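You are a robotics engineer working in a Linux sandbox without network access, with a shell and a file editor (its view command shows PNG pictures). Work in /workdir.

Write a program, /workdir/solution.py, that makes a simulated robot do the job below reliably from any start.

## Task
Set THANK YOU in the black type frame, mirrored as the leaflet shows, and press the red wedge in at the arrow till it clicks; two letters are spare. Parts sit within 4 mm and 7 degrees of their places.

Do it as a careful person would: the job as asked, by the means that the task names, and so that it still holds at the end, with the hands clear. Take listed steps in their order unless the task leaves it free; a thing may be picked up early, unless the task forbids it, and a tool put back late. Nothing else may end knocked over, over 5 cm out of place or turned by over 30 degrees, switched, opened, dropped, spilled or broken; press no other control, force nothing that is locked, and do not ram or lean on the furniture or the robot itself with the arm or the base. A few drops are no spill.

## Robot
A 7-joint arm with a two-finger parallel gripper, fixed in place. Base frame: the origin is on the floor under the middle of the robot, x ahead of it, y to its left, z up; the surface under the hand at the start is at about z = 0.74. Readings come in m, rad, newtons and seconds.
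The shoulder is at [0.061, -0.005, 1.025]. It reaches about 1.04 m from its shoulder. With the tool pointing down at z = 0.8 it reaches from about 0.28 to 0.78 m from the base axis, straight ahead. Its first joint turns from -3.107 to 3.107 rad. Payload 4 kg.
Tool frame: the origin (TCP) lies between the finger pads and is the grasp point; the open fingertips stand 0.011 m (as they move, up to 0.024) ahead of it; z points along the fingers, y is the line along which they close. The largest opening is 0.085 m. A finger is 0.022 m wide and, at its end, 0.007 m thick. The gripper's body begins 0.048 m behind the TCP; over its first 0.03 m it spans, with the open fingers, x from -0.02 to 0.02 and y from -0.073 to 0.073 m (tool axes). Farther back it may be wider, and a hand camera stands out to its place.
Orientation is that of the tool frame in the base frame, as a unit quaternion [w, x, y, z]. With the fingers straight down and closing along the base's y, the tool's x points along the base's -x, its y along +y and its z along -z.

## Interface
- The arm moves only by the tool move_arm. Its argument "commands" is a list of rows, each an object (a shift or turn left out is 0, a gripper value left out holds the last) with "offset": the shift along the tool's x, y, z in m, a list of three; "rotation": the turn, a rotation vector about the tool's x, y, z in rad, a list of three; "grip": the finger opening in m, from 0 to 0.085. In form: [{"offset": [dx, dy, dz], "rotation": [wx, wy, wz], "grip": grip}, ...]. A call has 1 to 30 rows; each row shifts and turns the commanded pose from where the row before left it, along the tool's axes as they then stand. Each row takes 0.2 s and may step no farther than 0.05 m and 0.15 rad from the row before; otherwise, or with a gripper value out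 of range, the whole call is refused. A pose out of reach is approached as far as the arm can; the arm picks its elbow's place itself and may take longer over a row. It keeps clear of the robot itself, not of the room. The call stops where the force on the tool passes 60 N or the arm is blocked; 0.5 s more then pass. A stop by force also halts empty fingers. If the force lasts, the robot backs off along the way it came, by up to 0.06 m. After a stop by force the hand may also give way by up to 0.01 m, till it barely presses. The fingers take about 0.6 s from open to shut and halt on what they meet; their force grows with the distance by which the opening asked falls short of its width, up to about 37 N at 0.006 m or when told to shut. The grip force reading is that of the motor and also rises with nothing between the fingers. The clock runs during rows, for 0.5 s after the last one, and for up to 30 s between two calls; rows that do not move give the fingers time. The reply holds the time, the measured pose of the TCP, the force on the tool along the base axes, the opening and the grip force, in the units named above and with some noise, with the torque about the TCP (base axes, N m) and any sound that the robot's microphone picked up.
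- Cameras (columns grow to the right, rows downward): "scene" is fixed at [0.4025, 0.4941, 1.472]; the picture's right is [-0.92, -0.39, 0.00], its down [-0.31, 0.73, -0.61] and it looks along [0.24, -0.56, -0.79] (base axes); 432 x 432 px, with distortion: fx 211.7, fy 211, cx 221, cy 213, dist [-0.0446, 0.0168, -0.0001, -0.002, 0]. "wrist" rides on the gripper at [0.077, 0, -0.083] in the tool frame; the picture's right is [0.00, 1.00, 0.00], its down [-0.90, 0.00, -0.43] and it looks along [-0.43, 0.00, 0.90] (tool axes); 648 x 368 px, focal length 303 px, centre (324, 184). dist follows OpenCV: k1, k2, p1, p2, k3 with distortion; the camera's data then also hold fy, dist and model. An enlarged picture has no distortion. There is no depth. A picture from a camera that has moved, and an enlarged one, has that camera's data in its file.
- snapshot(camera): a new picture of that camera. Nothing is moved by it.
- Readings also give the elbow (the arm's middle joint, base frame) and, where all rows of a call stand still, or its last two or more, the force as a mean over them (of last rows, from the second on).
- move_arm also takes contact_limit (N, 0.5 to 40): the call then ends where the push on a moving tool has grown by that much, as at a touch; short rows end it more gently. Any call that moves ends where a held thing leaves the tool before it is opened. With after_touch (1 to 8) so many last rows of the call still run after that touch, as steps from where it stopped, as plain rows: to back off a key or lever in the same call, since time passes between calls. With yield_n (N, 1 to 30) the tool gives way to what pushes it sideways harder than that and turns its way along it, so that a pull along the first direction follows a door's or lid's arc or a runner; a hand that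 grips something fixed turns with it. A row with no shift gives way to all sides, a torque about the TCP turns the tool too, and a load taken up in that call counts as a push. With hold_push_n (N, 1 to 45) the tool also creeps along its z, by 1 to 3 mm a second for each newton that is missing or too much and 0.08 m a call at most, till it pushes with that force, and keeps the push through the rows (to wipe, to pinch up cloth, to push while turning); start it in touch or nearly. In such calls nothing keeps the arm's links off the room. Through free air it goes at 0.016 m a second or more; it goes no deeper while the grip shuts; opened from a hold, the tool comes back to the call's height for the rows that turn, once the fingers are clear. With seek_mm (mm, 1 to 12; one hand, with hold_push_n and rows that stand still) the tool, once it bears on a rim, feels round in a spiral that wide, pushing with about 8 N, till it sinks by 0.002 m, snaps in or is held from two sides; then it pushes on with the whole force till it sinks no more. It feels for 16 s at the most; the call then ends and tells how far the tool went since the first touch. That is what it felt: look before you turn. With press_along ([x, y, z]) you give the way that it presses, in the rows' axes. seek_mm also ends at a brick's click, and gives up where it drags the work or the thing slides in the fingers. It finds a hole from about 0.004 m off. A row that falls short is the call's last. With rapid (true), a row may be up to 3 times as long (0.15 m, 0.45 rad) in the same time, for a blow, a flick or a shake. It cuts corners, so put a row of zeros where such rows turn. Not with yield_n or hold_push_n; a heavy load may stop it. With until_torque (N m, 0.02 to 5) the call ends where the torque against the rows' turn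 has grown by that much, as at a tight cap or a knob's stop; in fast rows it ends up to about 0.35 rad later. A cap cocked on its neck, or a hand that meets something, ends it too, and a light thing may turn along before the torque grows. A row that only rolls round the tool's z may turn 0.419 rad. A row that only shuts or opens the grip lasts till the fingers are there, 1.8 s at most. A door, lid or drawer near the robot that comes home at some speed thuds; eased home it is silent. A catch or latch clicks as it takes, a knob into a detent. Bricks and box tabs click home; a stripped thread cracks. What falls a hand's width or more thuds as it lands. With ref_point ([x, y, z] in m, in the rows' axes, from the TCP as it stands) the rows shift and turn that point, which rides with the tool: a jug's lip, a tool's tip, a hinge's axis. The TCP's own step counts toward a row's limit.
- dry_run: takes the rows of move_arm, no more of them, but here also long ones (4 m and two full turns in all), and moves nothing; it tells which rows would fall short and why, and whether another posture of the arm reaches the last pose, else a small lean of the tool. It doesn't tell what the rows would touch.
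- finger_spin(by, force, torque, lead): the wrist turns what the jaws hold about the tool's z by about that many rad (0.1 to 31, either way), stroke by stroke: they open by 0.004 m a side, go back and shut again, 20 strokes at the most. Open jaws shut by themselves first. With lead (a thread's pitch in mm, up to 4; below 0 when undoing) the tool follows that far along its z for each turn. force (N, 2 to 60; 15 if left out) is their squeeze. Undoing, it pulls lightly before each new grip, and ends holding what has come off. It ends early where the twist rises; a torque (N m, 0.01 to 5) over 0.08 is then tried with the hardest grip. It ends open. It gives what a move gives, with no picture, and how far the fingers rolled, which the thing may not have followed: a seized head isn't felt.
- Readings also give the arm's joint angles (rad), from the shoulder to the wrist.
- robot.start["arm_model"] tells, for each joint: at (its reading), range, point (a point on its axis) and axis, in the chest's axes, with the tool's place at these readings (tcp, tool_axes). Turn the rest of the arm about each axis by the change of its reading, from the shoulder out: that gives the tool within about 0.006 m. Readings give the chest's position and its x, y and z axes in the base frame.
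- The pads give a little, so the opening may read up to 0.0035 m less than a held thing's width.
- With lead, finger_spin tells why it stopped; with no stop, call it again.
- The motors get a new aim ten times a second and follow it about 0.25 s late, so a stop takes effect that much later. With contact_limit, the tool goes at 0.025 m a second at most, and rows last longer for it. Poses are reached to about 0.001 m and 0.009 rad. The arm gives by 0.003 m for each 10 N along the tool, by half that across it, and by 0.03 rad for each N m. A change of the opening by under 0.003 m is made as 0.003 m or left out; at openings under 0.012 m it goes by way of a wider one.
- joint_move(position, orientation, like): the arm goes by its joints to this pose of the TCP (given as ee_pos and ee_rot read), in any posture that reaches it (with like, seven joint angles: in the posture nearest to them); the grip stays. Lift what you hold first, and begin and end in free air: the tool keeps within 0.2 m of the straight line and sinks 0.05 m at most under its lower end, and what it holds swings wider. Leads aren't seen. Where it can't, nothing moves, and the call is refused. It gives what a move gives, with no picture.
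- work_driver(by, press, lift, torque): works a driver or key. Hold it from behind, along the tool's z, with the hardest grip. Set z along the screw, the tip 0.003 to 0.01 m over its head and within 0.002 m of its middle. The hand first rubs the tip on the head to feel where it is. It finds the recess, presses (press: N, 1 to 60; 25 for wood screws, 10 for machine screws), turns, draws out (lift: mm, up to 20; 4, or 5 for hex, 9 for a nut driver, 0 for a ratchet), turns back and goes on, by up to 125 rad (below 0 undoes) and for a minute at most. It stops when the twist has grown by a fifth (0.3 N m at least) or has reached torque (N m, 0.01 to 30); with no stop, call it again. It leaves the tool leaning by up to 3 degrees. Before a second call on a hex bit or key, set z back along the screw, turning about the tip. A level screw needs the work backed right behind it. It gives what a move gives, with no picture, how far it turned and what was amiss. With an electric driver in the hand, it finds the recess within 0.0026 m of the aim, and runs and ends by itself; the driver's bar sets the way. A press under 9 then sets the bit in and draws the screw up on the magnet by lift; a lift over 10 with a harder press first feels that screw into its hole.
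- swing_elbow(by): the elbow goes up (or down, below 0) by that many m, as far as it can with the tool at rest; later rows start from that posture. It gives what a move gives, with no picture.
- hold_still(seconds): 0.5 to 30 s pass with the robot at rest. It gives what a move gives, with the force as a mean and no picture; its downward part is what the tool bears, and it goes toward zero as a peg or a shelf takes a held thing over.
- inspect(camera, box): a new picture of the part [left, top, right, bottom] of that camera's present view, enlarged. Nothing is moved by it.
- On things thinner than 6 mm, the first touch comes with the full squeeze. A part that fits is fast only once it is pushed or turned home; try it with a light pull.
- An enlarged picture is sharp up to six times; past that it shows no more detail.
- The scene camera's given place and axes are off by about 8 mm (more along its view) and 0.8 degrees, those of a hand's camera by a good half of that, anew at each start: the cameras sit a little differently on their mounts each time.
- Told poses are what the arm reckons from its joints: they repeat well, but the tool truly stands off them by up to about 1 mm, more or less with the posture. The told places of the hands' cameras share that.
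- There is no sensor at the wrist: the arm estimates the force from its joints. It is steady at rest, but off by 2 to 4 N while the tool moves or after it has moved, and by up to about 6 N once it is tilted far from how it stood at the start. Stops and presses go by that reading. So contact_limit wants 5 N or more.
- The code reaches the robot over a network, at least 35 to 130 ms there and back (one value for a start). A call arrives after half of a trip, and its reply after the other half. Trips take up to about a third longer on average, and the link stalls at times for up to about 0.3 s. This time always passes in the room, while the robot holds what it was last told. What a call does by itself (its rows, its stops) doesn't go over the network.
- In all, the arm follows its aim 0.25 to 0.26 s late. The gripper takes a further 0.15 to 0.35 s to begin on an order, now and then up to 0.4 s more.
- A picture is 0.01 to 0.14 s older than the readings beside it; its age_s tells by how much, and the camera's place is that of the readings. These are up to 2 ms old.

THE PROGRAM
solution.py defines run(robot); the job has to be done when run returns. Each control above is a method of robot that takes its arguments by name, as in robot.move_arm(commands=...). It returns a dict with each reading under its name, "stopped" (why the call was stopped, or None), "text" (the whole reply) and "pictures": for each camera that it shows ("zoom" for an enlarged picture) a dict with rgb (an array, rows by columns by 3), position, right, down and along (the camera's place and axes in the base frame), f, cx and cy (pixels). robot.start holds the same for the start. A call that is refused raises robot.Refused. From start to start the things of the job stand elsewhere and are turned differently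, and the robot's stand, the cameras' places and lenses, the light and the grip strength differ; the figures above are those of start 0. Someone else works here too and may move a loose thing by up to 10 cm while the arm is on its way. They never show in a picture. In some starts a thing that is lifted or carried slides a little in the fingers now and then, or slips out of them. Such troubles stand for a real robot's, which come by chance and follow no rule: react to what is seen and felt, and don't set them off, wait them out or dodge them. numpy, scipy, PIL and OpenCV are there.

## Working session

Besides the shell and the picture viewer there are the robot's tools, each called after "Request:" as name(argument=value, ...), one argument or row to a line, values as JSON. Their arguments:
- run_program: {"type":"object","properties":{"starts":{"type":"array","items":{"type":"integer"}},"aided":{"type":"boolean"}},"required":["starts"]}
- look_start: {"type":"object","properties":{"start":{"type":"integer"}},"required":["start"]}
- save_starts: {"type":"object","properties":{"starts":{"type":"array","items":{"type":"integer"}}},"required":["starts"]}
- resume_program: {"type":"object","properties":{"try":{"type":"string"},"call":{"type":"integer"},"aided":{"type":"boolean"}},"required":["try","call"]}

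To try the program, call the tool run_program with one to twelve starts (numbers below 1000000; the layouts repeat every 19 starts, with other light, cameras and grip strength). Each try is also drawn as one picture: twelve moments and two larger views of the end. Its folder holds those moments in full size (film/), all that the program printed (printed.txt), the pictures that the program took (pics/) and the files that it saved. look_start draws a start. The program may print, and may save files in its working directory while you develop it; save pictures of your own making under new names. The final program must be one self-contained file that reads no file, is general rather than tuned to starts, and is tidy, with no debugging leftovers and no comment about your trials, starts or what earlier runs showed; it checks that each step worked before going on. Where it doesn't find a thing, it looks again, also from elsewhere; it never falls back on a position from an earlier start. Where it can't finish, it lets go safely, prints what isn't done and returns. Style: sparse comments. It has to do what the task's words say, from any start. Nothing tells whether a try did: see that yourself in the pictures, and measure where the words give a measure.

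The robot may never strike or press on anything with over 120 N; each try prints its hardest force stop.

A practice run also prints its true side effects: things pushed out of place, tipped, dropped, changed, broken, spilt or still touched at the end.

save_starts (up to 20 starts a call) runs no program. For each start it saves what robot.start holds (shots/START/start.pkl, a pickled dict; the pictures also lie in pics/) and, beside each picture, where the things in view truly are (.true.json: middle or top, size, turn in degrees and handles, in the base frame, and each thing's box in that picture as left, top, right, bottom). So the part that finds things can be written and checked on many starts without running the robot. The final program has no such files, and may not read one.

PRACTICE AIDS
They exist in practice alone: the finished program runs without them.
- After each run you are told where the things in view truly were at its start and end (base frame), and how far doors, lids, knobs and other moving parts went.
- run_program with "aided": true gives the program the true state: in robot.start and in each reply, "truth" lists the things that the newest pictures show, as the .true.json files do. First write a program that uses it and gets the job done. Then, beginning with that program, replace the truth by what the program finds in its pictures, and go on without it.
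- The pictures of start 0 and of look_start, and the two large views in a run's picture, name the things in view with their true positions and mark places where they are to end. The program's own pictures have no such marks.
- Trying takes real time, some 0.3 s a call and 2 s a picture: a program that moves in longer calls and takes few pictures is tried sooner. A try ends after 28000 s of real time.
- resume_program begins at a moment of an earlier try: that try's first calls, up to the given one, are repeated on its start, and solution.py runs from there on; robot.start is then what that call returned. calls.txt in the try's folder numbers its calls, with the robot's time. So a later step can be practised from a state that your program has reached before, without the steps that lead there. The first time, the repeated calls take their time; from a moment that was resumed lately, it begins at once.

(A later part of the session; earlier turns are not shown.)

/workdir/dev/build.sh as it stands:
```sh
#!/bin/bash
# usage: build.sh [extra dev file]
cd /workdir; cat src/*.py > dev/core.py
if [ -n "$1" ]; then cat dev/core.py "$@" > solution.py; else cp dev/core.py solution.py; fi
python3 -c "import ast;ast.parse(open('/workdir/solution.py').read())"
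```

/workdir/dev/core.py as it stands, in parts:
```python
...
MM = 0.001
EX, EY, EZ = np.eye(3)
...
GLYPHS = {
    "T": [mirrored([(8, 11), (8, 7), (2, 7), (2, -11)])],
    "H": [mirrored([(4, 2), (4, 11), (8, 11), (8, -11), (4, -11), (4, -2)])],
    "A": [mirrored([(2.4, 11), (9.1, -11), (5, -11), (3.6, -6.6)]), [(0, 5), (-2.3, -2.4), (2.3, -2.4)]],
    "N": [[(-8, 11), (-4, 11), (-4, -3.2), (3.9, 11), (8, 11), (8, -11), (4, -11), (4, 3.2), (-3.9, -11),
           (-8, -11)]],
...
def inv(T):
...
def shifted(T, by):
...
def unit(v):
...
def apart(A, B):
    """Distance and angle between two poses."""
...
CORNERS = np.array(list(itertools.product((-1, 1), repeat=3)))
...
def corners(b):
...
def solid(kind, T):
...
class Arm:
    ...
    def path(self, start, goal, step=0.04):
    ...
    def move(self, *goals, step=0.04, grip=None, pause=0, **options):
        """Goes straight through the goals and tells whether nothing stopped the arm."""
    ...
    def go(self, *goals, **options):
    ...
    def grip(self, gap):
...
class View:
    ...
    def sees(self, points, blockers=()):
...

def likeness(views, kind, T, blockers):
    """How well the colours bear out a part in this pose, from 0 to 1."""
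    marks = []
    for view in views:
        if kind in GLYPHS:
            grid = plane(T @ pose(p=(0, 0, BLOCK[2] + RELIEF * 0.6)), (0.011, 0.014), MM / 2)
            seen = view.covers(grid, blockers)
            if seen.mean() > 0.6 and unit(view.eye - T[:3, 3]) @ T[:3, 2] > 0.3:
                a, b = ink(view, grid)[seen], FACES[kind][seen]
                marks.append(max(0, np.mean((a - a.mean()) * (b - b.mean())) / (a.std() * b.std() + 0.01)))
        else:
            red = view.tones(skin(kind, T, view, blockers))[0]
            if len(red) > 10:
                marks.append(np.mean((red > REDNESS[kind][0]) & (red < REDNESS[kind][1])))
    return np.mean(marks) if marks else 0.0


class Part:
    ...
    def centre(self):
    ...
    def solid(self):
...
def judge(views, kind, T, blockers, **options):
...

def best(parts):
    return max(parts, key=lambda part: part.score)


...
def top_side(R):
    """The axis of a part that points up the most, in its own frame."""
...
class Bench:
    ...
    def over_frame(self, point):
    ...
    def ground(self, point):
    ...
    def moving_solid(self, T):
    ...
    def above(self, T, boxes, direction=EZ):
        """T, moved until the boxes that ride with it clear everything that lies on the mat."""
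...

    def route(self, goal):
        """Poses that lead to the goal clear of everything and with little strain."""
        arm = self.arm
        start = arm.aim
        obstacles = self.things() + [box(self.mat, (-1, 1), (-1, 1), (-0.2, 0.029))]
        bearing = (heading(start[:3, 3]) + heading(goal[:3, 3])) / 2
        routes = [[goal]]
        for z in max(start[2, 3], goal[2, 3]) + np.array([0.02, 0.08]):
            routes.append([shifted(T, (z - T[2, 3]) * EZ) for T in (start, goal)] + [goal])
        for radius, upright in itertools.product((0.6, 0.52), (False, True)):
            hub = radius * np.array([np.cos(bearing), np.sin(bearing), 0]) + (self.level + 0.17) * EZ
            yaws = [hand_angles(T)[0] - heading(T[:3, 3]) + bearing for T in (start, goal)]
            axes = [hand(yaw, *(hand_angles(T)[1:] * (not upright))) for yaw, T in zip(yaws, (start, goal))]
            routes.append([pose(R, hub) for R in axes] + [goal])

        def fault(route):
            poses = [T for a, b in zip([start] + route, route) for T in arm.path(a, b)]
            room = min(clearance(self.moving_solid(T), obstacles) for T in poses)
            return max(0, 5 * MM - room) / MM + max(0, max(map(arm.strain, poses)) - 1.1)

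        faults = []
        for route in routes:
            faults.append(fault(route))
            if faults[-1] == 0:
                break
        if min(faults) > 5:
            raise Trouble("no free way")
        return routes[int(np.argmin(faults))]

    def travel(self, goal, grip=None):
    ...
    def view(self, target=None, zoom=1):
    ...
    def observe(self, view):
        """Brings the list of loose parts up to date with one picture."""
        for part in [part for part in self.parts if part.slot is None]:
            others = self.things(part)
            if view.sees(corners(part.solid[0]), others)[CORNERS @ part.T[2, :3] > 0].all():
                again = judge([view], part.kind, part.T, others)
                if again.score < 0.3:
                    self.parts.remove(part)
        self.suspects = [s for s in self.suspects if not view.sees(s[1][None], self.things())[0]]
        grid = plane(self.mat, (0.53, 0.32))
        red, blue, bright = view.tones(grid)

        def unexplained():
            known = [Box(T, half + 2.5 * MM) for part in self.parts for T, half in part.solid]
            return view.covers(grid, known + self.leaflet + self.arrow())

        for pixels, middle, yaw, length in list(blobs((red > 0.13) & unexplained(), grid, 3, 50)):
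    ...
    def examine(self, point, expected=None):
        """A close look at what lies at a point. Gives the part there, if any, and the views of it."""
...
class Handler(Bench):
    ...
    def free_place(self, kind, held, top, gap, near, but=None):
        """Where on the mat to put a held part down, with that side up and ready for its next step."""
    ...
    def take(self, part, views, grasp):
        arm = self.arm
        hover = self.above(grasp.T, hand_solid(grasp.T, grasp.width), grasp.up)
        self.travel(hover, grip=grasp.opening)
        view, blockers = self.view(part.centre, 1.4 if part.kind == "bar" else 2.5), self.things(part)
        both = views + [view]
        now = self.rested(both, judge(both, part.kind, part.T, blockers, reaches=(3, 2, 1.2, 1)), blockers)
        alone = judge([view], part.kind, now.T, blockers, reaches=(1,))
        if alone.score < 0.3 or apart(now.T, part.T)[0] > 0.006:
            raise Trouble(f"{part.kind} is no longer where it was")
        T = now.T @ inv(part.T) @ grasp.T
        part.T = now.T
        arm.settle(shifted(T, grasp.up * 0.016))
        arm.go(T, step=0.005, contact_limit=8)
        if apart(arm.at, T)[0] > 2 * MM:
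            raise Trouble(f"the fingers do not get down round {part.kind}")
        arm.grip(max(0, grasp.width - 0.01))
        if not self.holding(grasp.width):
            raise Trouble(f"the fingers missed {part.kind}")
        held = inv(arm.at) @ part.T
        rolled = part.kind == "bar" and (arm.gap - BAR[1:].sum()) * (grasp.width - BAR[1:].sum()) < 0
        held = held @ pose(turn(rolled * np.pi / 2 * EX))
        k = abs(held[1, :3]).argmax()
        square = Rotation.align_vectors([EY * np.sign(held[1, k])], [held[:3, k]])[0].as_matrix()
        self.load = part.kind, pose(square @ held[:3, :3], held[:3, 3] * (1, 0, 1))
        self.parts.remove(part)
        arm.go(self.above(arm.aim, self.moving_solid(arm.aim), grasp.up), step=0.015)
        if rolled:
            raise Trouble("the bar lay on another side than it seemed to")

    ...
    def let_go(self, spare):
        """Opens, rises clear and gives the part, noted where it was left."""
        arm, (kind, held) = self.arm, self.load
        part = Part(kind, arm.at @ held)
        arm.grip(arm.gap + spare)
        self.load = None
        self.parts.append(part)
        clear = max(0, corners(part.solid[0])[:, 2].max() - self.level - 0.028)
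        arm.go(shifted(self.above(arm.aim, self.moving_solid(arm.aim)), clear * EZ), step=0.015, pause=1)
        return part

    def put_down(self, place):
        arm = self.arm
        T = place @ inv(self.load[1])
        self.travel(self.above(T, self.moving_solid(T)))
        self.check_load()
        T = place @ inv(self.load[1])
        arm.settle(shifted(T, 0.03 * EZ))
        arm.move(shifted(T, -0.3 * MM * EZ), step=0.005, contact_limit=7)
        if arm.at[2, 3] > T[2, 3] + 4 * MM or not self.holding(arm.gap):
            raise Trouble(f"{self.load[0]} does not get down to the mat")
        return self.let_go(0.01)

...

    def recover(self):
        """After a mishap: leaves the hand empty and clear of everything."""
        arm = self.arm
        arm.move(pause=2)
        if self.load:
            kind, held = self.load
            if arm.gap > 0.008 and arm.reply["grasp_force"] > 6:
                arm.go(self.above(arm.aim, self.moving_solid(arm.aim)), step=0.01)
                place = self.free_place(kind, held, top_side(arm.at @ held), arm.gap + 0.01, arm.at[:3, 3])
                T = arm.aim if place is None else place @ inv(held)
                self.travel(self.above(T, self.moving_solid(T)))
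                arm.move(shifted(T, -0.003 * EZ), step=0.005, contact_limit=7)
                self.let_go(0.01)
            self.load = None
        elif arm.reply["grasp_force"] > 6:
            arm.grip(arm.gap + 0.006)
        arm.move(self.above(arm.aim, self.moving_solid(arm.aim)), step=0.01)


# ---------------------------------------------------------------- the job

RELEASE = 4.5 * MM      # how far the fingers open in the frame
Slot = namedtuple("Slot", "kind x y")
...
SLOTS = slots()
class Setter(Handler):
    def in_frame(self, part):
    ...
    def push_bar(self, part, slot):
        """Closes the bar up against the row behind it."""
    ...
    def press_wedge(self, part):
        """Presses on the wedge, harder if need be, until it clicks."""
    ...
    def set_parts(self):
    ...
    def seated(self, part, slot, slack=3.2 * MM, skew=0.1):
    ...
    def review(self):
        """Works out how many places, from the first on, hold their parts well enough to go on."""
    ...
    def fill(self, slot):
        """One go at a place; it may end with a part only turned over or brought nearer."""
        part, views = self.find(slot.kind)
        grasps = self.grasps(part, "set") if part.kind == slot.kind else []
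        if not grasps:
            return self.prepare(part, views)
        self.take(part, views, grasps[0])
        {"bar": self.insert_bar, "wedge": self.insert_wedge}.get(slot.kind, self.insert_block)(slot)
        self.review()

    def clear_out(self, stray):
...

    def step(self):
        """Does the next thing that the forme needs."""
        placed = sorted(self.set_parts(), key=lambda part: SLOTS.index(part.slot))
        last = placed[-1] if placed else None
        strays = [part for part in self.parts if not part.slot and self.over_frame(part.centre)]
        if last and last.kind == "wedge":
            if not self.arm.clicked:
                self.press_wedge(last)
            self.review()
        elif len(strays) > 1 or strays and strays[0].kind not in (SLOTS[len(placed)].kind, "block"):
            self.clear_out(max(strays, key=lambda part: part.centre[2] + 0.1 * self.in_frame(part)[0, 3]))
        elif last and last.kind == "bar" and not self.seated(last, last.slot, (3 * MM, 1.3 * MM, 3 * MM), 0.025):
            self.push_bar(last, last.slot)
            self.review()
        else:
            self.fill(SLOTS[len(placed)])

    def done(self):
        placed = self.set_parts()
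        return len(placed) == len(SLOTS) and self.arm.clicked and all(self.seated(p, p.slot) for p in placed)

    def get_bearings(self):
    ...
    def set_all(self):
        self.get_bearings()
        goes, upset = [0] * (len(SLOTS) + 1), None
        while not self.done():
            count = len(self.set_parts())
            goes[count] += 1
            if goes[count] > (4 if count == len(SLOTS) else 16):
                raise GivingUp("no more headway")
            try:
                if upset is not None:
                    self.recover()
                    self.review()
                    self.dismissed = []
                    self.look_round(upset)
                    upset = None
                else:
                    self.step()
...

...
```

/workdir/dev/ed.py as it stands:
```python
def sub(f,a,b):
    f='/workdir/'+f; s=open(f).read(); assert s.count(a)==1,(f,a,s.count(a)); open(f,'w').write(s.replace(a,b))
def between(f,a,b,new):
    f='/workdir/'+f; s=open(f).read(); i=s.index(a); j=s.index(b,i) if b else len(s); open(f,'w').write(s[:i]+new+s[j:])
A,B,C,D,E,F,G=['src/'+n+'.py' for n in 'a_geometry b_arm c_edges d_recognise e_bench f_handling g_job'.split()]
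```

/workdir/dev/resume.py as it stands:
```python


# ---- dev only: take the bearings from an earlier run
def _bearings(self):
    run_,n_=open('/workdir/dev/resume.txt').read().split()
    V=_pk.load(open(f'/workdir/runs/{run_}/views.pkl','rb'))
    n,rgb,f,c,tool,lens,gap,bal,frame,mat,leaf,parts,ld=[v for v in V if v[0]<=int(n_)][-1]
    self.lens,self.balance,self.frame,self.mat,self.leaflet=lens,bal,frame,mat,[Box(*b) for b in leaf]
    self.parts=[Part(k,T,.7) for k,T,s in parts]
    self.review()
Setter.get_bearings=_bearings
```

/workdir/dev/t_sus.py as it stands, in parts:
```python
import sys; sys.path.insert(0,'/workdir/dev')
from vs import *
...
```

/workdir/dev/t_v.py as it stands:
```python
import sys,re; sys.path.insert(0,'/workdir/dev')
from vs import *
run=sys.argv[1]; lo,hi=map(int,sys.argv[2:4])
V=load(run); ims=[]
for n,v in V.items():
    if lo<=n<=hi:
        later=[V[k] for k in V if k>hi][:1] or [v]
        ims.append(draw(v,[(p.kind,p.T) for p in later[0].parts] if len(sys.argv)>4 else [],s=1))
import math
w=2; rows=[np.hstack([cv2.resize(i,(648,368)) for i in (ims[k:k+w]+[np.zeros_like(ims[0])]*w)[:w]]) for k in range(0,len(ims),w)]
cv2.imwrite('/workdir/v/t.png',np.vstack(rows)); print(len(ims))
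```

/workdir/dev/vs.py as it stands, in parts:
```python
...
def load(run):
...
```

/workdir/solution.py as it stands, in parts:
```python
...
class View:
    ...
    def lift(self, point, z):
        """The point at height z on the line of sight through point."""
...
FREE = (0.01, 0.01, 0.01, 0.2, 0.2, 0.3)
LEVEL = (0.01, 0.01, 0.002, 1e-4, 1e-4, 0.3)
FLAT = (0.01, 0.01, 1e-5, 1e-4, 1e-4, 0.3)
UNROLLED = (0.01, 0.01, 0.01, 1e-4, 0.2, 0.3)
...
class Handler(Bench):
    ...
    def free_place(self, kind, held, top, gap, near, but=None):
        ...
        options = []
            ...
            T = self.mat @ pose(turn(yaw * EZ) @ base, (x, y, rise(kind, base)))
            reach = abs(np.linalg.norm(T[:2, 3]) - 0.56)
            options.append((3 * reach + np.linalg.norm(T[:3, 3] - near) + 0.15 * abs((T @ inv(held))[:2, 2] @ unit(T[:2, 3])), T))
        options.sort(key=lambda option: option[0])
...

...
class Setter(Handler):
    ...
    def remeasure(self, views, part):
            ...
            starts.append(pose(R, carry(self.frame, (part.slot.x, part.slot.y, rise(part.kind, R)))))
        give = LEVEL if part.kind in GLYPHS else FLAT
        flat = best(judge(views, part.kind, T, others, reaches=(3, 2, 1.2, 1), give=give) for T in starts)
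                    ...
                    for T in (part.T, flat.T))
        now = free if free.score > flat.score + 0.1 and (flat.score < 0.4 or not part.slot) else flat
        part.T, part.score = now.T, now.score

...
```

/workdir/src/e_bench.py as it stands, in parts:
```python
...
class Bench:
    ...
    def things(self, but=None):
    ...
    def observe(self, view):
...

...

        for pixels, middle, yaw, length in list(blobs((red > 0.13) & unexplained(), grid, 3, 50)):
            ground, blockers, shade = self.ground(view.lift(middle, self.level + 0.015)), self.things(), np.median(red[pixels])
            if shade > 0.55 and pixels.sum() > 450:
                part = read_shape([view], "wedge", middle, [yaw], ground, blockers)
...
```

```bash
cd /workdir; sed -n 74,92p runs/022_start24/log.txt | cut -c1-200; sed -n 266,283p runs/022_start24/calls.txt | cut -c1-200; python3 dev/t_v.py 022_start24 265 294
```

```text
[300]   EXC fill Trouble('stopped in row 5: the force on the tool changed by as much as [0. 0. 0.] [-0.5, -0.1, -0.4]
[300] PRINT Trying again: stopped in row 5: the force on the tool changed by as much as was asked
[306]   !! move_arm stopped in row 9: the force on the tool changed by [] [0.5123, -0.2752, 0.7901] [-2.1, 0.1, 0.9]
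[309] recover  (0.3s)
[314] review K d(1.9 -2.8 0.5) a11 s0.74 | STRAY H@[ 633.57 -210.34  765.81] top[0 0 1] yaw82 tilt0 s0.76 | STRAY A@[ 637.46 -181.14  765.76] top[0 0 1] yaw-110 tilt0 s0.76 | STRAY N@[ 643.25 -152.49 
[319] examine H [ 0.63 -0.21  0.77] -> H@[ 632.38 -209.87  765.51] top[0 0 1] yaw81 tilt0 s0.91 nv1 (0.7s)
[327] take H@[ 633.49 -210.06  765.51] top[0 0 1] yaw81 tilt0 s0.91 ang [-99.  -0.  -0.] w30 o41 gap30.0 strain0.00 (0.2s)
[336] put_down H@[ 488.45 -184.65  760.81] top[0 0 1] yaw-90 tilt0 s0.00 (0.1s)
[339] examine A [ 0.64 -0.18  0.77] -> A@[ 637.3  -181.06  765.51] top[0 0 1] yaw-110 tilt0 s0.92 nv1 (0.9s)
[347] take A@[ 637.22 -181.11  765.51] top[0 0 1] yaw-110 tilt0 s0.92 ang [70. 26.  0.] w30 o41 gap30.0 strain0.00 (0.1s)
[354] put_down A@[ 489.21 -334.18  760.29] top[0 0 1] yaw60 tilt0 s0.00 (0.1s)
[356] examine N [ 0.64 -0.15  0.77] -> N@[ 642.92 -152.44  765.51] top[0 0 1] yaw80 tilt0 s0.91 nv1 (0.5s)
[363] take N@[ 643.05 -152.47  765.51] top[0 0 1] yaw80 tilt0 s0.91 ang [-100.    0.   -0.] w30 o41 gap30.0 strain0.00 (0.1s)
[364] DROP N [-15.18  33.65  71.19]
[366]   EXC fill Trouble('practice drop') [-0.34 -0.3  -0.6 ] [-0.4, 0.2, 1.0]
[366] PRINT Trying again: practice drop
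[368] recover  (0.0s)
[373] review K d(1.9 -2.7 0.4) a11 s0.74 | N d(8.9 -2.7 0.2) a0 s0.72 (2.0s)
[377] examine A [ 0.49 -0.33  0.76] -> A@[ 489.01 -334.    760.52] top[0 0 1] yaw60 tilt0 s0.88 nv1 (1.0s)
266 431.3 s move_arm
267 431.3 s inspect
268 442.6 s move_arm
269 442.7 s inspect
270 443.5 s move_arm
271 444.3 s move_arm
272 445.7 s move_arm
273 447.7 s move_arm
274 448.9 s move_arm
275 451.4 s move_arm
276 451.5 s inspect
277 452.3 s move_arm
278 453.1 s move_arm
279 453.9 s move_arm
280 455.9 s move_arm
281 457.8 s move_arm
282 459.2 s move_arm
283 460.9 s move_arm
8
```

View /workdir/v/t.png

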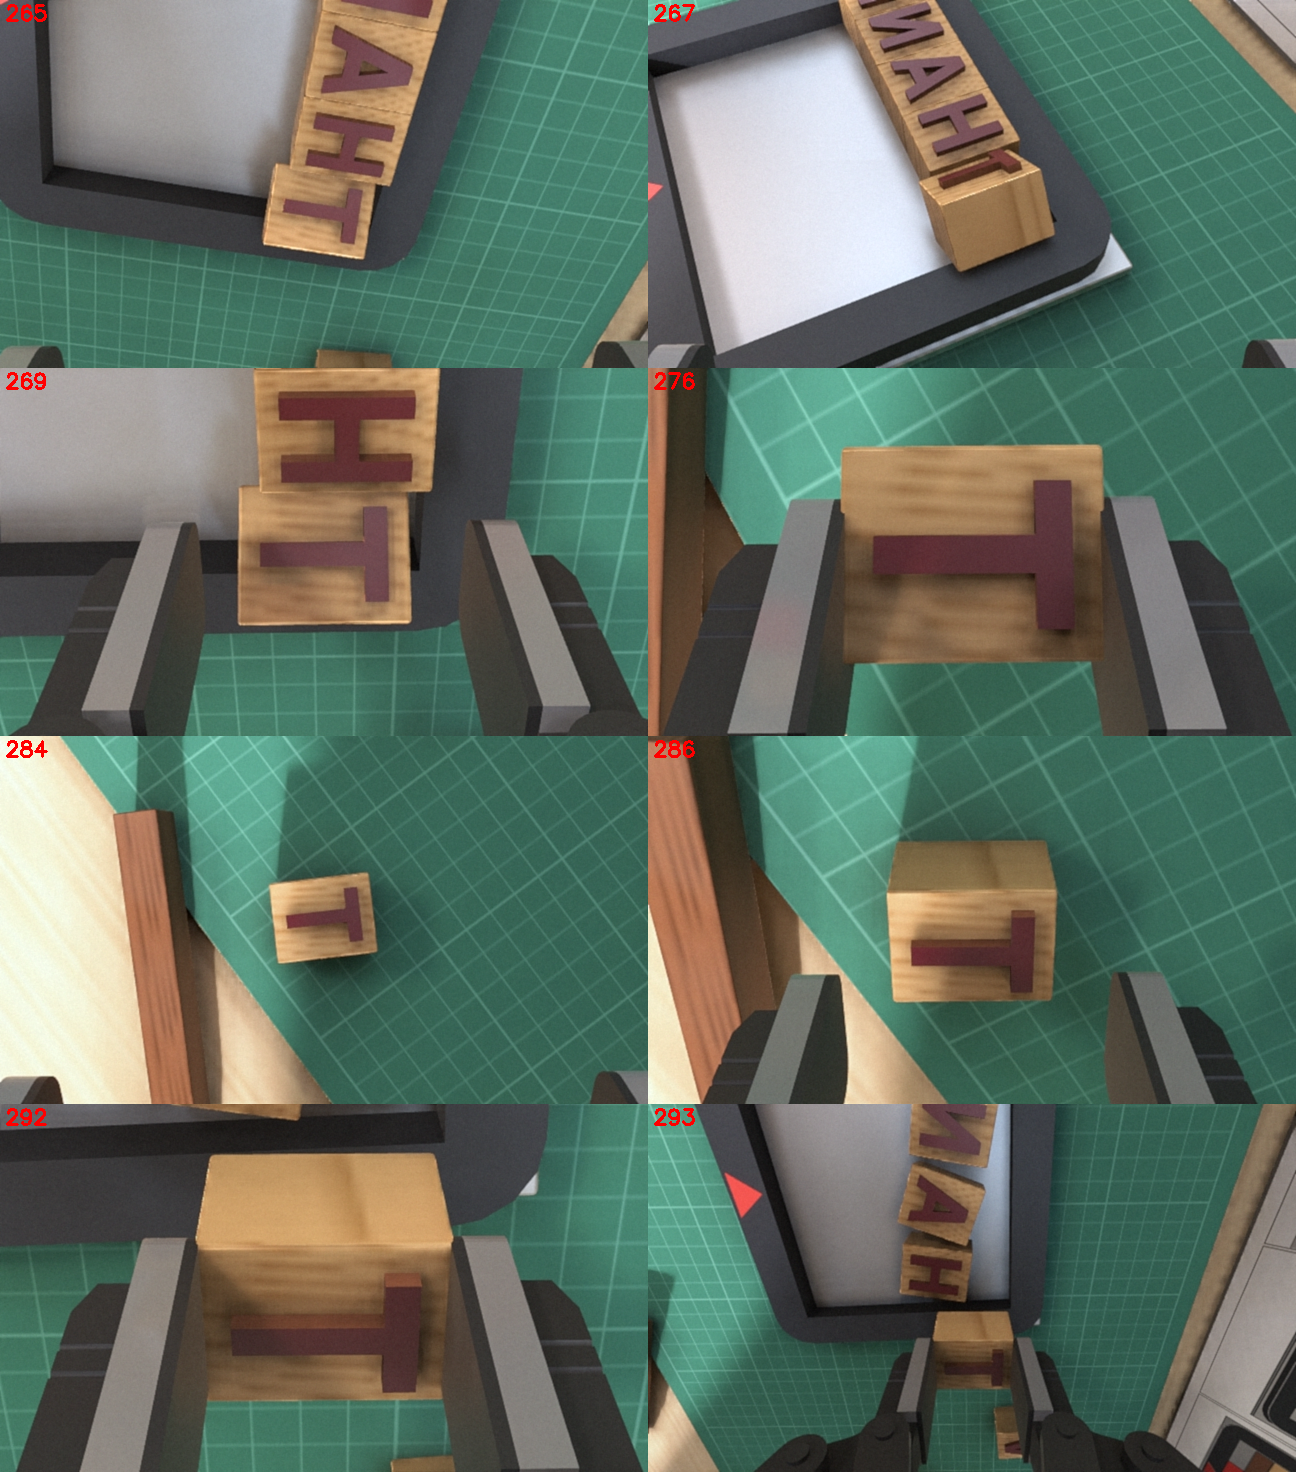

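```bash
cd /workdir; cp -r src src_bak_022; cat > /tmp/e1.py <<'EOF'
import sys; sys.path.insert(0,'/workdir/dev')
from ed import *
# a letter whose face is turned away is checked as a plain block
sub(D,'''def likeness(views, kind, T, blockers):''','''def faces(view, T):
    return unit(view.eye - T[:3, 3]) @ T[:3, 2] > 0.3


def likeness(views, kind, T, blockers):''')
sub(D,'''if seen.mean() > 0.6 and unit(view.eye - T[:3, 3]) @ T[:3, 2] > 0.3:''','''if seen.mean() > 0.6 and faces(view, T):''')
sub(D,'''def best(parts):''','''def still_there(view, part, blockers, **options):
    kind = "block" if part.kind in GLYPHS and not faces(view, part.T) else part.kind
    return judge([view], kind, part.T, blockers, **options).score > 0.3


def best(parts):''')
sub(E,'''            if view.sees(corners(part.solid[0]), others)[CORNERS @ part.T[2, :3] > 0].all():
                again = judge([view], part.kind, part.T, others)
                if again.score < 0.3:
                    self.parts.remove(part)
''','''            in_sight = view.sees(corners(part.solid[0]), others)[CORNERS @ part.T[2, :3] > 0].all()
            if in_sight and not still_there(view, part, others):
                self.parts.remove(part)
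''')
sub(F,'''        alone = judge([view], part.kind, now.T, blockers, reaches=(1,))
        if alone.score < 0.3 or apart(now.T, part.T)[0] > 0.006:''','''        if not still_there(view, now, blockers, reaches=(1,)) or apart(now.T, part.T)[0] > 0.006:''')
sub(F,'''        arm.go(self.above(arm.aim, self.moving_solid(arm.aim), grasp.up), step=0.015)
        if rolled:''','''        arm.go(self.clear(arm.aim), step=0.015)
        if rolled:''')
sub(E,'''    def route(self, goal):''','''    def clear(self, T):
        return self.above(T, self.moving_solid(T))

    def route(self, goal):''')
sub(F,'''        clear = max(0, corners(part.solid[0])[:, 2].max() - self.level - 0.028)
        arm.go(shifted(self.above(arm.aim, self.moving_solid(arm.aim)), clear * EZ), step=0.015, pause=1)''','''        extra = max(0, corners(part.solid[0])[:, 2].max() - self.level - 0.028)
        arm.go(shifted(self.clear(arm.aim), extra * EZ), step=0.015, pause=1)''')
sub(F,'''        T = place @ inv(self.load[1])
        self.travel(self.above(T, self.moving_solid(T)))
''','''        self.travel(self.clear(place @ inv(self.load[1])))
''')
between(F,'''    def recover(self):''',None,'''    def recover(self):
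        """After a mishap: leaves the hand empty and clear of everything."""
        arm = self.arm
        arm.move(pause=2)
        squeezing = arm.reply["grasp_force"] > 6
        if self.load and squeezing and arm.gap > 0.008:
            kind, held = self.load
            with contextlib.suppress(Trouble):
                arm.go(self.clear(arm.aim), step=0.01)
                place = self.free_place(kind, held, top_side(arm.at @ held), arm.gap + 0.01, arm.at[:3, 3])
                if place is not None:
                    self.travel(self.clear(place @ inv(held)))
            height = min(corners(b)[:, 2].min() for b in self.moving_solid(arm.aim)) - self.ground(arm.at[:3, 3])
            arm.move(shifted(arm.aim, -(height + 3 * MM) * EZ), step=0.005, contact_limit=7)
            self.let_go(0.01)
        elif squeezing and not self.load:
            arm.grip(arm.gap + 0.006)
        self.load = None
        arm.move(self.clear(arm.aim), step=0.01)


''')
sub(G,'''        {"bar": self.insert_bar, "wedge": self.insert_wedge}.get(slot.kind, self.insert_block)(slot)
        self.review()
''','''        {"bar": self.insert_bar, "wedge": self.insert_wedge}.get(slot.kind, self.insert_block)(slot)
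''')
between(G,'''    def step(self):''','''    def done(self):''','''    def step(self):
        """Does the next thing that the forme needs, and looks at what came of it."""
        placed = sorted(self.set_parts(), key=lambda part: SLOTS.index(part.slot))
        last = placed[-1] if placed else None
        strays = [part for part in self.parts if not part.slot and self.over_frame(part.centre)]
        unknown = [point for _, point in self.suspects if self.over_frame(point)]
        if last and last.kind == "wedge":
            if not self.arm.clicked:
                self.press_wedge(last)
        elif unknown:
            self.suspects = [suspect for suspect in self.suspects if suspect[1] is not unknown[0]]
            self.examine(unknown[0])
        elif len(strays) > 1 or strays and strays[0].kind != SLOTS[len(placed)].kind:
            self.clear_out(max(strays, key=lambda part: part.centre[2] + 0.1 * self.in_frame(part)[0, 3]))
        elif last and last.kind == "bar" and not self.seated(last, last.slot, (3 * MM, 1.3 * MM, 3 * MM), 0.025):
            self.push_bar(last, last.slot)
        else:
            self.fill(SLOTS[len(placed)])
        self.review()

''')
sub(G,'''(4 if count == len(SLOTS) else 16)''','''(4 if count == len(SLOTS) else 24)''')
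EOF
python3 /tmp/e1.py; grep -n "moving_solid" src/*.py
```

```text
src/e_bench.py:36:    def moving_solid(self, T):
src/e_bench.py:46:        return self.above(T, self.moving_solid(T))
src/e_bench.py:65:            room = min(clearance(self.moving_solid(T), obstacles) for T in poses)
src/f_handling.py:223:            height = min(corners(b)[:, 2].min() for b in self.moving_solid(arm.aim)) - self.ground(arm.at[:3, 3])
```

```bash
cd /workdir; cat > /tmp/e2.py <<'EOF'
import sys; sys.path.insert(0,'/workdir/dev')
from ed import *
between(D,'def still_there(','def best(parts):','''def apparent(views, part):
    """A letter whose face is turned away looks like a plain block."""
    return "block" if part.kind in GLYPHS and not any(faces(view, part.T) for view in views) else part.kind


def still_there(view, part, blockers, **options):
    return judge([view], apparent([view], part), part.T, blockers, **options).score > 0.3


''')
between(G,'''        give = LEVEL if part.kind in GLYPHS else FLAT''','''        now = free if''','''        kind = apparent(views, part)
        give = LEVEL if kind in GLYPHS else FLAT
        flat = best(judge(views, kind, T, others, reaches=(3, 2, 1.2, 1), give=give) for T in starts)
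        give = UNROLLED if kind == "bar" else FREE
        free = best(judge(views, kind, T, others, reaches=(3, 2, 1.2, 1), give=give, axes=T[:3, :3])
                    for T in (part.T, flat.T))
''')
sub(G,'''            self.examine(unknown[0])
''','''            self.dismissed.append(unknown[0])
            self.examine(unknown[0])
''')
# tidy
sub(E,'''            ground, blockers, shade = self.ground(view.lift(middle, self.level + 0.015)), self.things(), np.median(red[pixels])
            if shade > 0.55 and pixels.sum() > 450:''','''            ground, blockers = self.ground(view.lift(middle, self.level + 0.015)), self.things()
            if np.median(red[pixels]) > 0.55 and pixels.sum() > 450:''')
sub(F,'''            reach = abs(np.linalg.norm(T[:2, 3]) - 0.56)
            options.append((3 * reach + np.linalg.norm(T[:3, 3] - near) + 0.15 * abs((T @ inv(held))[:2, 2] @ unit(T[:2, 3])), T))''','''            reach, lean = abs(np.linalg.norm(T[:2, 3]) - 0.56), abs((T @ inv(held))[:2, 2] @ unit(T[:2, 3]))
            options.append((3 * reach + np.linalg.norm(T[:3, 3] - near) + 0.15 * lean, T))''')
EOF
python3 /tmp/e2.py; printf '\n\n' >> src/e_bench.py; dev/build.sh; awk 'length>120{print FILENAME": "FNR": "length}' solution.py; python3 -m pyflakes solution.py 2>&1 | head; python3 -m pycodestyle --max-line-length=120 solution.py 2>&1 | head -20; grep -n -B3 "^# ------" solution.py | head -60; sed -n 362,368p runs/022_start26/calls.txt; sed -n 347,353p runs/022_start31/calls.txt
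```

```text
python3.13: No module named pyflakes
python3.13: No module named pycodestyle
68-    """The job cannot be finished."""
69-
70-
71:# ---------------------------------------------------------------- geometry
--
199-        ((-60, -30), (-20, 20), (-135, -95)))]
200-
201-
202:# ---------------------------------------------------------------- arm
--
329-            self.note(self.robot.swing_elbow(by=float(low)))
330-
331-
332:# ---------------------------------------------------------------- pictures and edge fitting
--
526-    return lens, frame, np.median(abs(miss - J @ step))
527-
528-
529:# ---------------------------------------------------------------- recognition
--
736-    return T if mark > 0.55 and redness > 0.1 else None
737-
738-
739:# ---------------------------------------------------------------- the bench: what lies where
--
1116-
1117-
1118-
1119:# ---------------------------------------------------------------- taking, turning over and putting down
--
1347-        arm.move(self.clear(arm.aim), step=0.01)
1348-
1349-
1350:# ---------------------------------------------------------------- the job
362 571.5 s move_arm
363 573.3 s move_arm
364 575.3 s move_arm
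365 576.2 s move_arm
366 577.0 s move_arm
367 579.0 s move_arm
368 579.0 s inspect
347 612.9 s move_arm
348 614.9 s move_arm
349 616.8 s move_arm
350 617.8 s move_arm
351 618.5 s move_arm
352 620.4 s move_arm
353 620.4 s inspect
```

```bash
cd /workdir; python3 - <<'EOF'
s=open('src/e_bench.py').read().rstrip('\n')+'\n\n\n'; open('src/e_bench.py','w').write(s)
EOF
echo "022_start26 366" > dev/resume.txt; dev/build.sh dev/debug.py dev/resume.py
```

```text
(no output)
```

Request:
resume_program(
  try="022_start26",
  call=366,
  aided=true,
)

```text
start 26: the program crashed; ended at 579 s after 1 calls; force stops 0; side effects: none; picture: runs/023_start26/film.png
truly, at the start (base frame, m): letter t type block middle [0.576, -0.348, 0.762], turned 130.0 degrees; letter h type block middle [0.735, -0.043, 0.762], turned 138.0 degrees; letter a type block middle [0.76, -0.458, 0.762], turned 171.0 degrees; letter n type block middle [0.609, 0.162, 0.762], turned 99.0 degrees; letter k type block middle [0.647, -0.033, 0.762], turned 177.0 degrees; heart type block middle [0.717, -0.279, 0.762], turned 146.0 degrees; letter y type block middle [0.597, -0.054, 0.762], turned -179.0 degrees; letter o type block middle [0.663, -0.47, 0.762], turned 173.0 degrees; letter u type block middle [0.651, 0.07, 0.762], turned 48.0 degrees; heart type block middle [0.753, -0.192, 0.762], turned 24.0 degrees; spacing bar middle [0.425, -0.085, 0.754], turned -41.0 degrees; spacing bar middle [0.491, -0.433, 0.758], turned -136.0 degrees; red locking wedge middle [0.434, -0.308, 0.747], turned -76.0 degrees
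truly, at the end (base frame, m): letter t type block middle [0.652, -0.232, 0.767], turned -90.0 degrees; letter h type block middle [0.652, -0.208, 0.767], turned 90.0 degrees; letter a type block middle [0.652, -0.184, 0.767], turned -90.0 degrees; letter n type block middle [0.652, -0.16, 0.767], turned 90.0 degrees; letter k type block middle [0.652, -0.136, 0.767], turned -90.0 degrees; heart type block middle [0.608, -0.136, 0.767], turned -90.0 degrees; letter y type block middle [0.608, -0.208, 0.767], turned -90.0 degrees; letter o type block middle [0.608, -0.184, 0.767], turned 90.0 degrees; letter u type block middle [0.608, -0.16, 0.767], turned -90.0 degrees; heart type block middle [0.578, -0.14, 0.774], turned -90.0 degrees; spacing bar middle [0.425, -0.085, 0.754], turned -41.0 degrees; spacing bar middle [0.63, -0.184, 0.763], turned -90.0 degrees; red locking wedge middle [0.434, -0.308, 0.747], turned -76.0 degrees; black type frame middle [0.615, -0.185, 0.758], turned -90.0 degrees; green project board middle [0.615, -0.185, 0.745], turned -90.0 degrees; letter v type block middle [0.68, -0.33, 0.762], turned -85.0 degrees
Traceback (most recent call last):
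  File "solution.py", line 1698, in run
    try: _run(_R(robot))
         ~~~~^^^^^^^^^^^
  File "solution.py", line 1617, in run
    setter.set_all()
    ~~~~~~~~~~~~~~^^
  File "solution.py", line 1585, in set_all
    self.get_bearings()
    ~~~~~~~~~~~~~~~~~^^
  File "solution.py", line 1725, in _bearings
    self.review()
    ~~~~~~~~~~~^^
  File "solution.py", line 1639, in g
    try: r=f(self,*a,**k)
           ~^^^^^^^^^^^^^
  File "solution.py", line 1525, in review
    views.append(self.view(target, 1.2))
                 ~~~~~~~~~^^^^^^^^^^^^^
  File "solution.py", line 849, in view
    return self.develop(*self.snap(target, zoom))
                         ~~~~~~~~~^^^^^^^^^^^^^^
  File "solution.py", line 832, in snap
    known = self.robot.start["pictures"]["wrist"]
            ~~~~~~~~~~~~~~~~~~~~~~~~~~~~^^^^^^^^^
KeyError: 'wrist'
```

```bash
cd /workdir; python3 - <<'EOF'
import sys; sys.path.insert(0,'dev')
from ed import *
sub('dev/resume.py',"    self.review()\n","    self.robot.start['pictures']=self.robot.snapshot(camera='wrist')['pictures']\n    self.review()\n")
EOF
dev/build.sh dev/debug.py dev/resume.py
```

```text
(no output)
```

Request:
resume_program(
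  try="022_start26",
  call=366,
  aided=true,
)

```text
start 26: the program ran to its end; ended at 1479 s after 336 calls; force stops 0; side effects: none; picture: runs/024_start26/film.png
truly, at the start (base frame, m): letter t type block middle [0.576, -0.348, 0.762], turned 130.0 degrees; letter h type block middle [0.735, -0.043, 0.762], turned 138.0 degrees; letter a type block middle [0.76, -0.458, 0.762], turned 171.0 degrees; letter n type block middle [0.609, 0.162, 0.762], turned 99.0 degrees; letter k type block middle [0.647, -0.033, 0.762], turned 177.0 degrees; heart type block middle [0.717, -0.279, 0.762], turned 146.0 degrees; letter y type block middle [0.597, -0.054, 0.762], turned -179.0 degrees; letter o type block middle [0.663, -0.47, 0.762], turned 173.0 degrees; letter u type block middle [0.651, 0.07, 0.762], turned 48.0 degrees; heart type block middle [0.753, -0.192, 0.762], turned 24.0 degrees; spacing bar middle [0.425, -0.085, 0.754], turned -41.0 degrees; spacing bar middle [0.491, -0.433, 0.758], turned -136.0 degrees; red locking wedge middle [0.434, -0.308, 0.747], turned -76.0 degrees
truly, at the end (base frame, m): letter t type block middle [0.652, -0.232, 0.767], turned -90.0 degrees; letter h type block middle [0.652, -0.208, 0.767], turned 90.0 degrees; letter a type block middle [0.652, -0.184, 0.767], turned -90.0 degrees; letter n type block middle [0.652, -0.16, 0.767], turned 90.0 degrees; letter k type block middle [0.652, -0.136, 0.767], turned -90.0 degrees; heart type block middle [0.608, -0.136, 0.767], turned -90.0 degrees; letter y type block middle [0.608, -0.208, 0.767], turned -90.0 degrees; letter o type block middle [0.608, -0.184, 0.767], turned 90.0 degrees; letter u type block middle [0.608,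 -0.16, 0.767], turned -90.0 degrees; heart type block middle [0.608, -0.232, 0.767], turned -90.0 degrees; spacing bar middle [0.586, -0.184, 0.763], turned 90.0 degrees; spacing bar middle [0.63, -0.184, 0.763], turned -90.0 degrees; red locking wedge middle [0.571, -0.185, 0.766], turned 90.0 degrees; black type frame middle [0.615, -0.185, 0.758], turned -90.0 degrees; green project board middle [0.615, -0.185, 0.745], turned -90.0 degrees; letter v type block middle [0.68, -0.33, 0.762], turned -85.0 degrees
THANK YOU is set and the wedge has clicked in.
```

```bash
cd /workdir; grep -v "tip \[" runs/024_start26/log.txt | cut -c1-170 | head -24; echo "022_start31 351" > dev/resume.txt
```

```text
[6] review K | N | A | H | T | ba | he | U | O | Y (3.6s)
[13] examine None [ 0.58 -0.14  0.77] -> None nv3 (17.8s)
[18] review K | N | A | H | T | ba | he | U | O | Y (6.8s)
[31] survey V0.70 E0.70 wedge0.70 bar0.70 K0.71 N0.66 A0.67 H0.68 T0.67 bar0.86 heart0.58 U0.70 O0.75 Y0.76 suspects [(0.16, [0.47, 0.23]), (0.16, [0.81, 0.04]), (0.22, [
[39] examine None [ 0.43 -0.27  0.75] -> None nv3 (18.9s)
[45] examine None [ 0.41 -0.05  0.75] -> None nv3 (19.5s)
[54] examine None [ 0.42 -0.06  0.75] -> None nv3 (20.1s)
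[61] examine None [ 0.44 -0.27  0.75] -> None nv3 (18.8s)
[69] examine None [0.81 0.04 0.75] -> None nv3 (16.1s)
[77] examine None [0.47 0.23 0.75] -> None nv3 (19.4s)
[86] examine None [0.51 0.23 0.75] -> None nv3 (19.6s)
[94] examine None [0.53 0.23 0.75] -> None nv3 (19.7s)
[101] examine None [0.54 0.23 0.75] -> None nv3 (19.4s)
[109] examine None [ 0.44 -0.14  0.75] -> None nv3 (19.2s)
[117] examine None [ 0.44 -0.12  0.75] -> None nv3 (19.5s)
[129] survey V0.70 E0.70 wedge0.70 bar0.70 K0.71 N0.66 A0.67 H0.68 T0.67 bar0.86 heart0.58 U0.70 O0.75 Y0.76 suspects [(0.14, [0.42, -0.32]), (0.18, [0.44, -0.27]), (0.21
[135] examine None [ 0.58 -0.15  0.77] -> heart@[ 578.67 -139.52  772.79] top[0 1 0] yaw-90 tilt34 s0.71 nv3 (14.4s)
[142] examine heart [ 0.58 -0.14  0.77] -> heart@[ 578.36 -139.52  772.8 ] top[0 1 0] yaw-90 tilt34 s0.68 nv3 (3.8s)
[150] take heart@[ 578.37 -139.49  772.77] top[0 1 0] yaw-90 tilt34 s0.68 ang [ 0. 11.  0.] w24 o35 gap23.9 strain0.00 (0.2s)
[152]   load CHANGED [4.27 0.06 1.76] [-0.  17.5  0. ]
[155]   !! move_arm stopped in row 6: the force on the tool changed by [] [0.5647, -0.0465, 0.7868] [1.4, 1.5, 1.2]
[155]   EXC put_down Trouble('heart does not get down to the mat') [0. 0. 0.] [1.4, 1.5, 1.2]
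[155] PRINT Trying again: heart does not get down to the mat
[161] recover  (3.0s)
```

Request:
resume_program(
  try="022_start31",
  call=351,
  aided=true,
)

```text
start 31: the program ran to its end; ended at 1256 s after 349 calls; force stops 0; side effects: none; picture: runs/025_start31/film.png
truly, at the start (base frame, m): letter t type block middle [0.63, -0.159, 0.762], turned -25.0 degrees; letter h type block middle [0.729, 0.062, 0.762], turned -177.0 degrees; letter a type block middle [0.751, -0.267, 0.762], turned -165.0 degrees; letter n type block middle [0.744, 0.285, 0.762], turned -67.0 degrees; letter k type block middle [0.731, -0.2, 0.762], turned -30.0 degrees; heart type block middle [0.721, -0.053, 0.762], turned -71.0 degrees; letter y type block middle [0.713, 0.11, 0.762], turned -79.0 degrees; letter o type block middle [0.761, -0.34, 0.762], turned -81.0 degrees; letter u type block middle [0.603, 0.312, 0.762], turned 68.0 degrees; heart type block middle [0.66, 0.1, 0.762], turned -93.0 degrees; spacing bar middle [0.436, 0.2, 0.754], turned 64.0 degrees; spacing bar middle [0.45, -0.131, 0.757], turned -148.0 degrees; red locking wedge middle [0.501, 0.013, 0.757], turned -11.0 degrees
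truly, at the end (base frame, m): letter t type block middle [0.652, -0.082, 0.767], turned -90.0 degrees; letter h type block middle [0.652, -0.058, 0.767], turned -90.0 degrees; letter a type block middle [0.652, -0.034, 0.767], turned -90.0 degrees; letter n type block middle [0.652, -0.01, 0.767], turned -90.0 degrees; letter k type block middle [0.652, 0.014, 0.767], turned -90.0 degrees; heart type block middle [0.608, -0.083, 0.767], turned -90.0 degrees; letter y type block middle [0.608, -0.058, 0.767], turned -90.0 degrees; letter o type block middle [0.608, -0.034, 0.767], turned 90.0 degrees; letter u type block middle [0.608, -0.01, 0.767], turned -90.0 degrees; heart type block middle [0.608, 0.014, 0.767], turned -90.0 degrees; spacing bar middle [0.63, -0.034, 0.763], turned 90.0 degrees; spacing bar middle [0.586, -0.034, 0.763], turned -90.0 degrees; red locking wedge middle [0.571, -0.035, 0.766], turned -90.0 degrees; black type frame middle [0.615, -0.035, 0.758], turned -90.0 degrees; green project board middle [0.615, -0.035, 0.745], turned -90.0 degrees; letter v type block middle [0.68, -0.18, 0.762], turned -85.0 degrees
THANK YOU is set and the wedge has clicked in.
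```

```bash
cd /workdir; grep -v "tip \[" runs/025_start31/log.txt | cut -c1-170 | head -14; echo "022_start24 255" > dev/resume.txt
```

```text
[5] review K | N | A | H | T | ba (2.7s)
[16] examine None [ 0.6  -0.01  0.77] -> block@[594.95  -8.67 769.88] top[ 0 -1  0] yaw92 tilt0 s0.68 nv3 (17.0s)
[21] review K | N | A | H | T | ba | STRAY block@[595.1   -8.9  769.89] top[ 0 -1  0] yaw92 tilt0 s0.69 (3.5s)
[34] examine block [ 0.59 -0.01  0.77] -> block@[595.1   -8.67 769.89] top[ 0 -1  0] yaw92 tilt0 s0.63 nv3 (3.6s)
[42] take block@[595.14  -8.83 769.89] top[ 0 -1  0] yaw92 tilt0 s0.63 ang [2. 0. 0.] w24 o35 gap24.1 strain0.00 (0.2s)
[50] put_down block@[563.96  85.06 765.2 ] top[ 0 -1  0] yaw30 tilt0 s0.00 (0.1s)
[55] review K | N | A | H | T | ba (3.2s)
[62] examine heart [ 0.72 -0.05  0.76] -> None nv3 (21.7s)
[64] examine heart [0.66 0.1  0.76] -> heart@[659.07 100.26 759.82] top[0 0 1] yaw-93 tilt0 s0.91 nv1 (0.9s)
[70] take heart@[659.24 100.36 759.82] top[0 0 1] yaw-93 tilt0 s0.91 ang [-93.   0.  -0.] w30 o41 gap29.9 strain0.00 (0.1s)
[83] review K | N | A | H | T | ba | he (3.5s)
[85] examine U [0.6  0.31 0.76] -> U@[602.42 311.73 759.82] top[0 0 1] yaw68 tilt0 s0.92 nv1 (0.8s)
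[93] take U@[602.5  311.66 759.82] top[0 0 1] yaw68 tilt0 s0.92 ang [68. -0.  0.] w30 o41 gap29.9 strain0.00 (0.2s)
[108] review K | N | A | H | T | ba | he | U (3.5s)
```

Request:
resume_program(
  try="022_start24",
  call=255,
  aided=true,
)

```text
start 24: the program ran to its end; ended at 1115 s after 393 calls; force stops 0; side effects: none; picture: runs/026_start24/film.png
truly, at the start (base frame, m): letter t type block middle [0.737, -0.368, 0.762], turned 177.0 degrees; letter h type block middle [0.758, -0.107, 0.762], turned 159.0 degrees; letter a type block middle [0.613, -0.541, 0.762], turned -40.0 degrees; letter n type block middle [0.617, 0.127, 0.762], turned 136.0 degrees; letter k type block middle [0.738, 0.024, 0.762], turned 52.0 degrees; heart type block middle [0.694, -0.071, 0.762], turned -11.0 degrees; letter y type block middle [0.585, 0.017, 0.762], turned 54.0 degrees; letter o type block middle [0.708, -0.513, 0.762], turned 60.0 degrees; letter u type block middle [0.73, 0.078, 0.762], turned 131.0 degrees; heart type block middle [0.741, -0.033, 0.762], turned 58.0 degrees; spacing bar middle [0.436, -0.075, 0.755], turned -127.0 degrees; spacing bar middle [0.434, -0.295, 0.754], turned 60.0 degrees; red locking wedge middle [0.543, -0.043, 0.757], turned 16.0 degrees; pack of backing boards middle [0.55, 0.505, 0.749], turned -2.0 degrees
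truly, at the end (base frame, m): letter t type block middle [0.652, -0.232, 0.767], turned -90.0 degrees; letter h type block middle [0.652, -0.208, 0.767], turned -90.0 degrees; letter a type block middle [0.652, -0.184, 0.767], turned -90.0 degrees; letter n type block middle [0.652, -0.16, 0.767], turned 90.0 degrees; letter k type block middle [0.652, -0.136, 0.767], turned -90.0 degrees; heart type block middle [0.608, -0.136, 0.767], turned -90.0 degrees; letter y type block middle [0.608, -0.208, 0.767], turned -90.0 degrees; letter o type block middle [0.608, -0.184, 0.767], turned -90.0 degrees; letter u type block middle [0.608, -0.16, 0.767], turned -90.0 degrees; heart type block middle [0.608, -0.232, 0.767], turned -90.0 degrees; spacing bar middle [0.586, -0.185, 0.763], turned 90.0 degrees; spacing bar middle [0.63, -0.184, 0.763], turned 90.0 degrees; red locking wedge middle [0.571, -0.185, 0.766], turned 90.0 degrees; black type frame middle [0.615, -0.185, 0.758], turned -90.0 degrees; green project board middle [0.615, -0.185, 0.745], turned -90.0 degrees; letter v type block middle [0.68, -0.33, 0.762], turned -85.0 degrees
THANK YOU is set and the wedge has clicked in.
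```

```bash
cd /workdir; grep -v "tip \[" runs/026_start24/log.txt | cut -c1-170 | head -14
```

```text
[5] review K | N | A | H (2.4s)
[11] examine None [ 0.64 -0.23  0.77] -> T@[ 647.93 -235.05  772.35] top[0 0 1] yaw-91 tilt35 s0.63 nv3 (3.6s)
[15] review K | N | A | H | STRAY T@[ 647.87 -235.33  772.48] top[0 0 1] yaw-91 tilt37 s0.71 (2.4s)
[22] examine T [ 0.65 -0.23  0.77] -> T@[ 647.79 -235.47  772.67] top[0 0 1] yaw-90 tilt35 s0.64 nv3 (6.0s)
[28] take T@[ 647.81 -235.51  772.59] top[0 0 1] yaw-90 tilt35 s0.64 ang [-90.   1.   0.] w30 o41 gap30.0 strain0.00 (0.2s)
[30]   load CHANGED [ 0.33 -0.09  4.64] [ 0.  12.9 -0. ]
[32]   !! move_arm stopped in row 7: the force on the tool changed by [] [0.4784, -0.3223, 0.7813] [0.5, 0.7, 3.1]
[34] put_down T@[ 488.56 -304.79  762.77] top[0 0 1] yaw-120 tilt1 s0.00 (0.4s)
[39] review K | N | A | H (2.2s)
[41] examine T [ 0.49 -0.3   0.76] -> T@[ 487.79 -305.35  760.52] top[0 0 1] yaw-120 tilt0 s0.89 nv1 (1.0s)
[49] take T@[ 487.77 -305.37  760.52] top[0 0 1] yaw-120 tilt0 s0.89 ang [-120.    0.   -0.] w30 o41 gap30.0 strain0.00 (0.2s)
[65] review K | N | A | H | T (2.5s)
[73] examine bar [ 0.43 -0.29  0.75] -> bar@[ 433.2  -294.68  754.02] top[0 0 1] yaw-120 tilt7 s0.76 nv3 (9.3s)
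[81] take bar@[ 433.15 -294.61  754.06] top[0 0 1] yaw-120 tilt7 s0.76 ang [60.  5. -4.] w14 o25 gap14.1 strain0.00 (0.2s)
```

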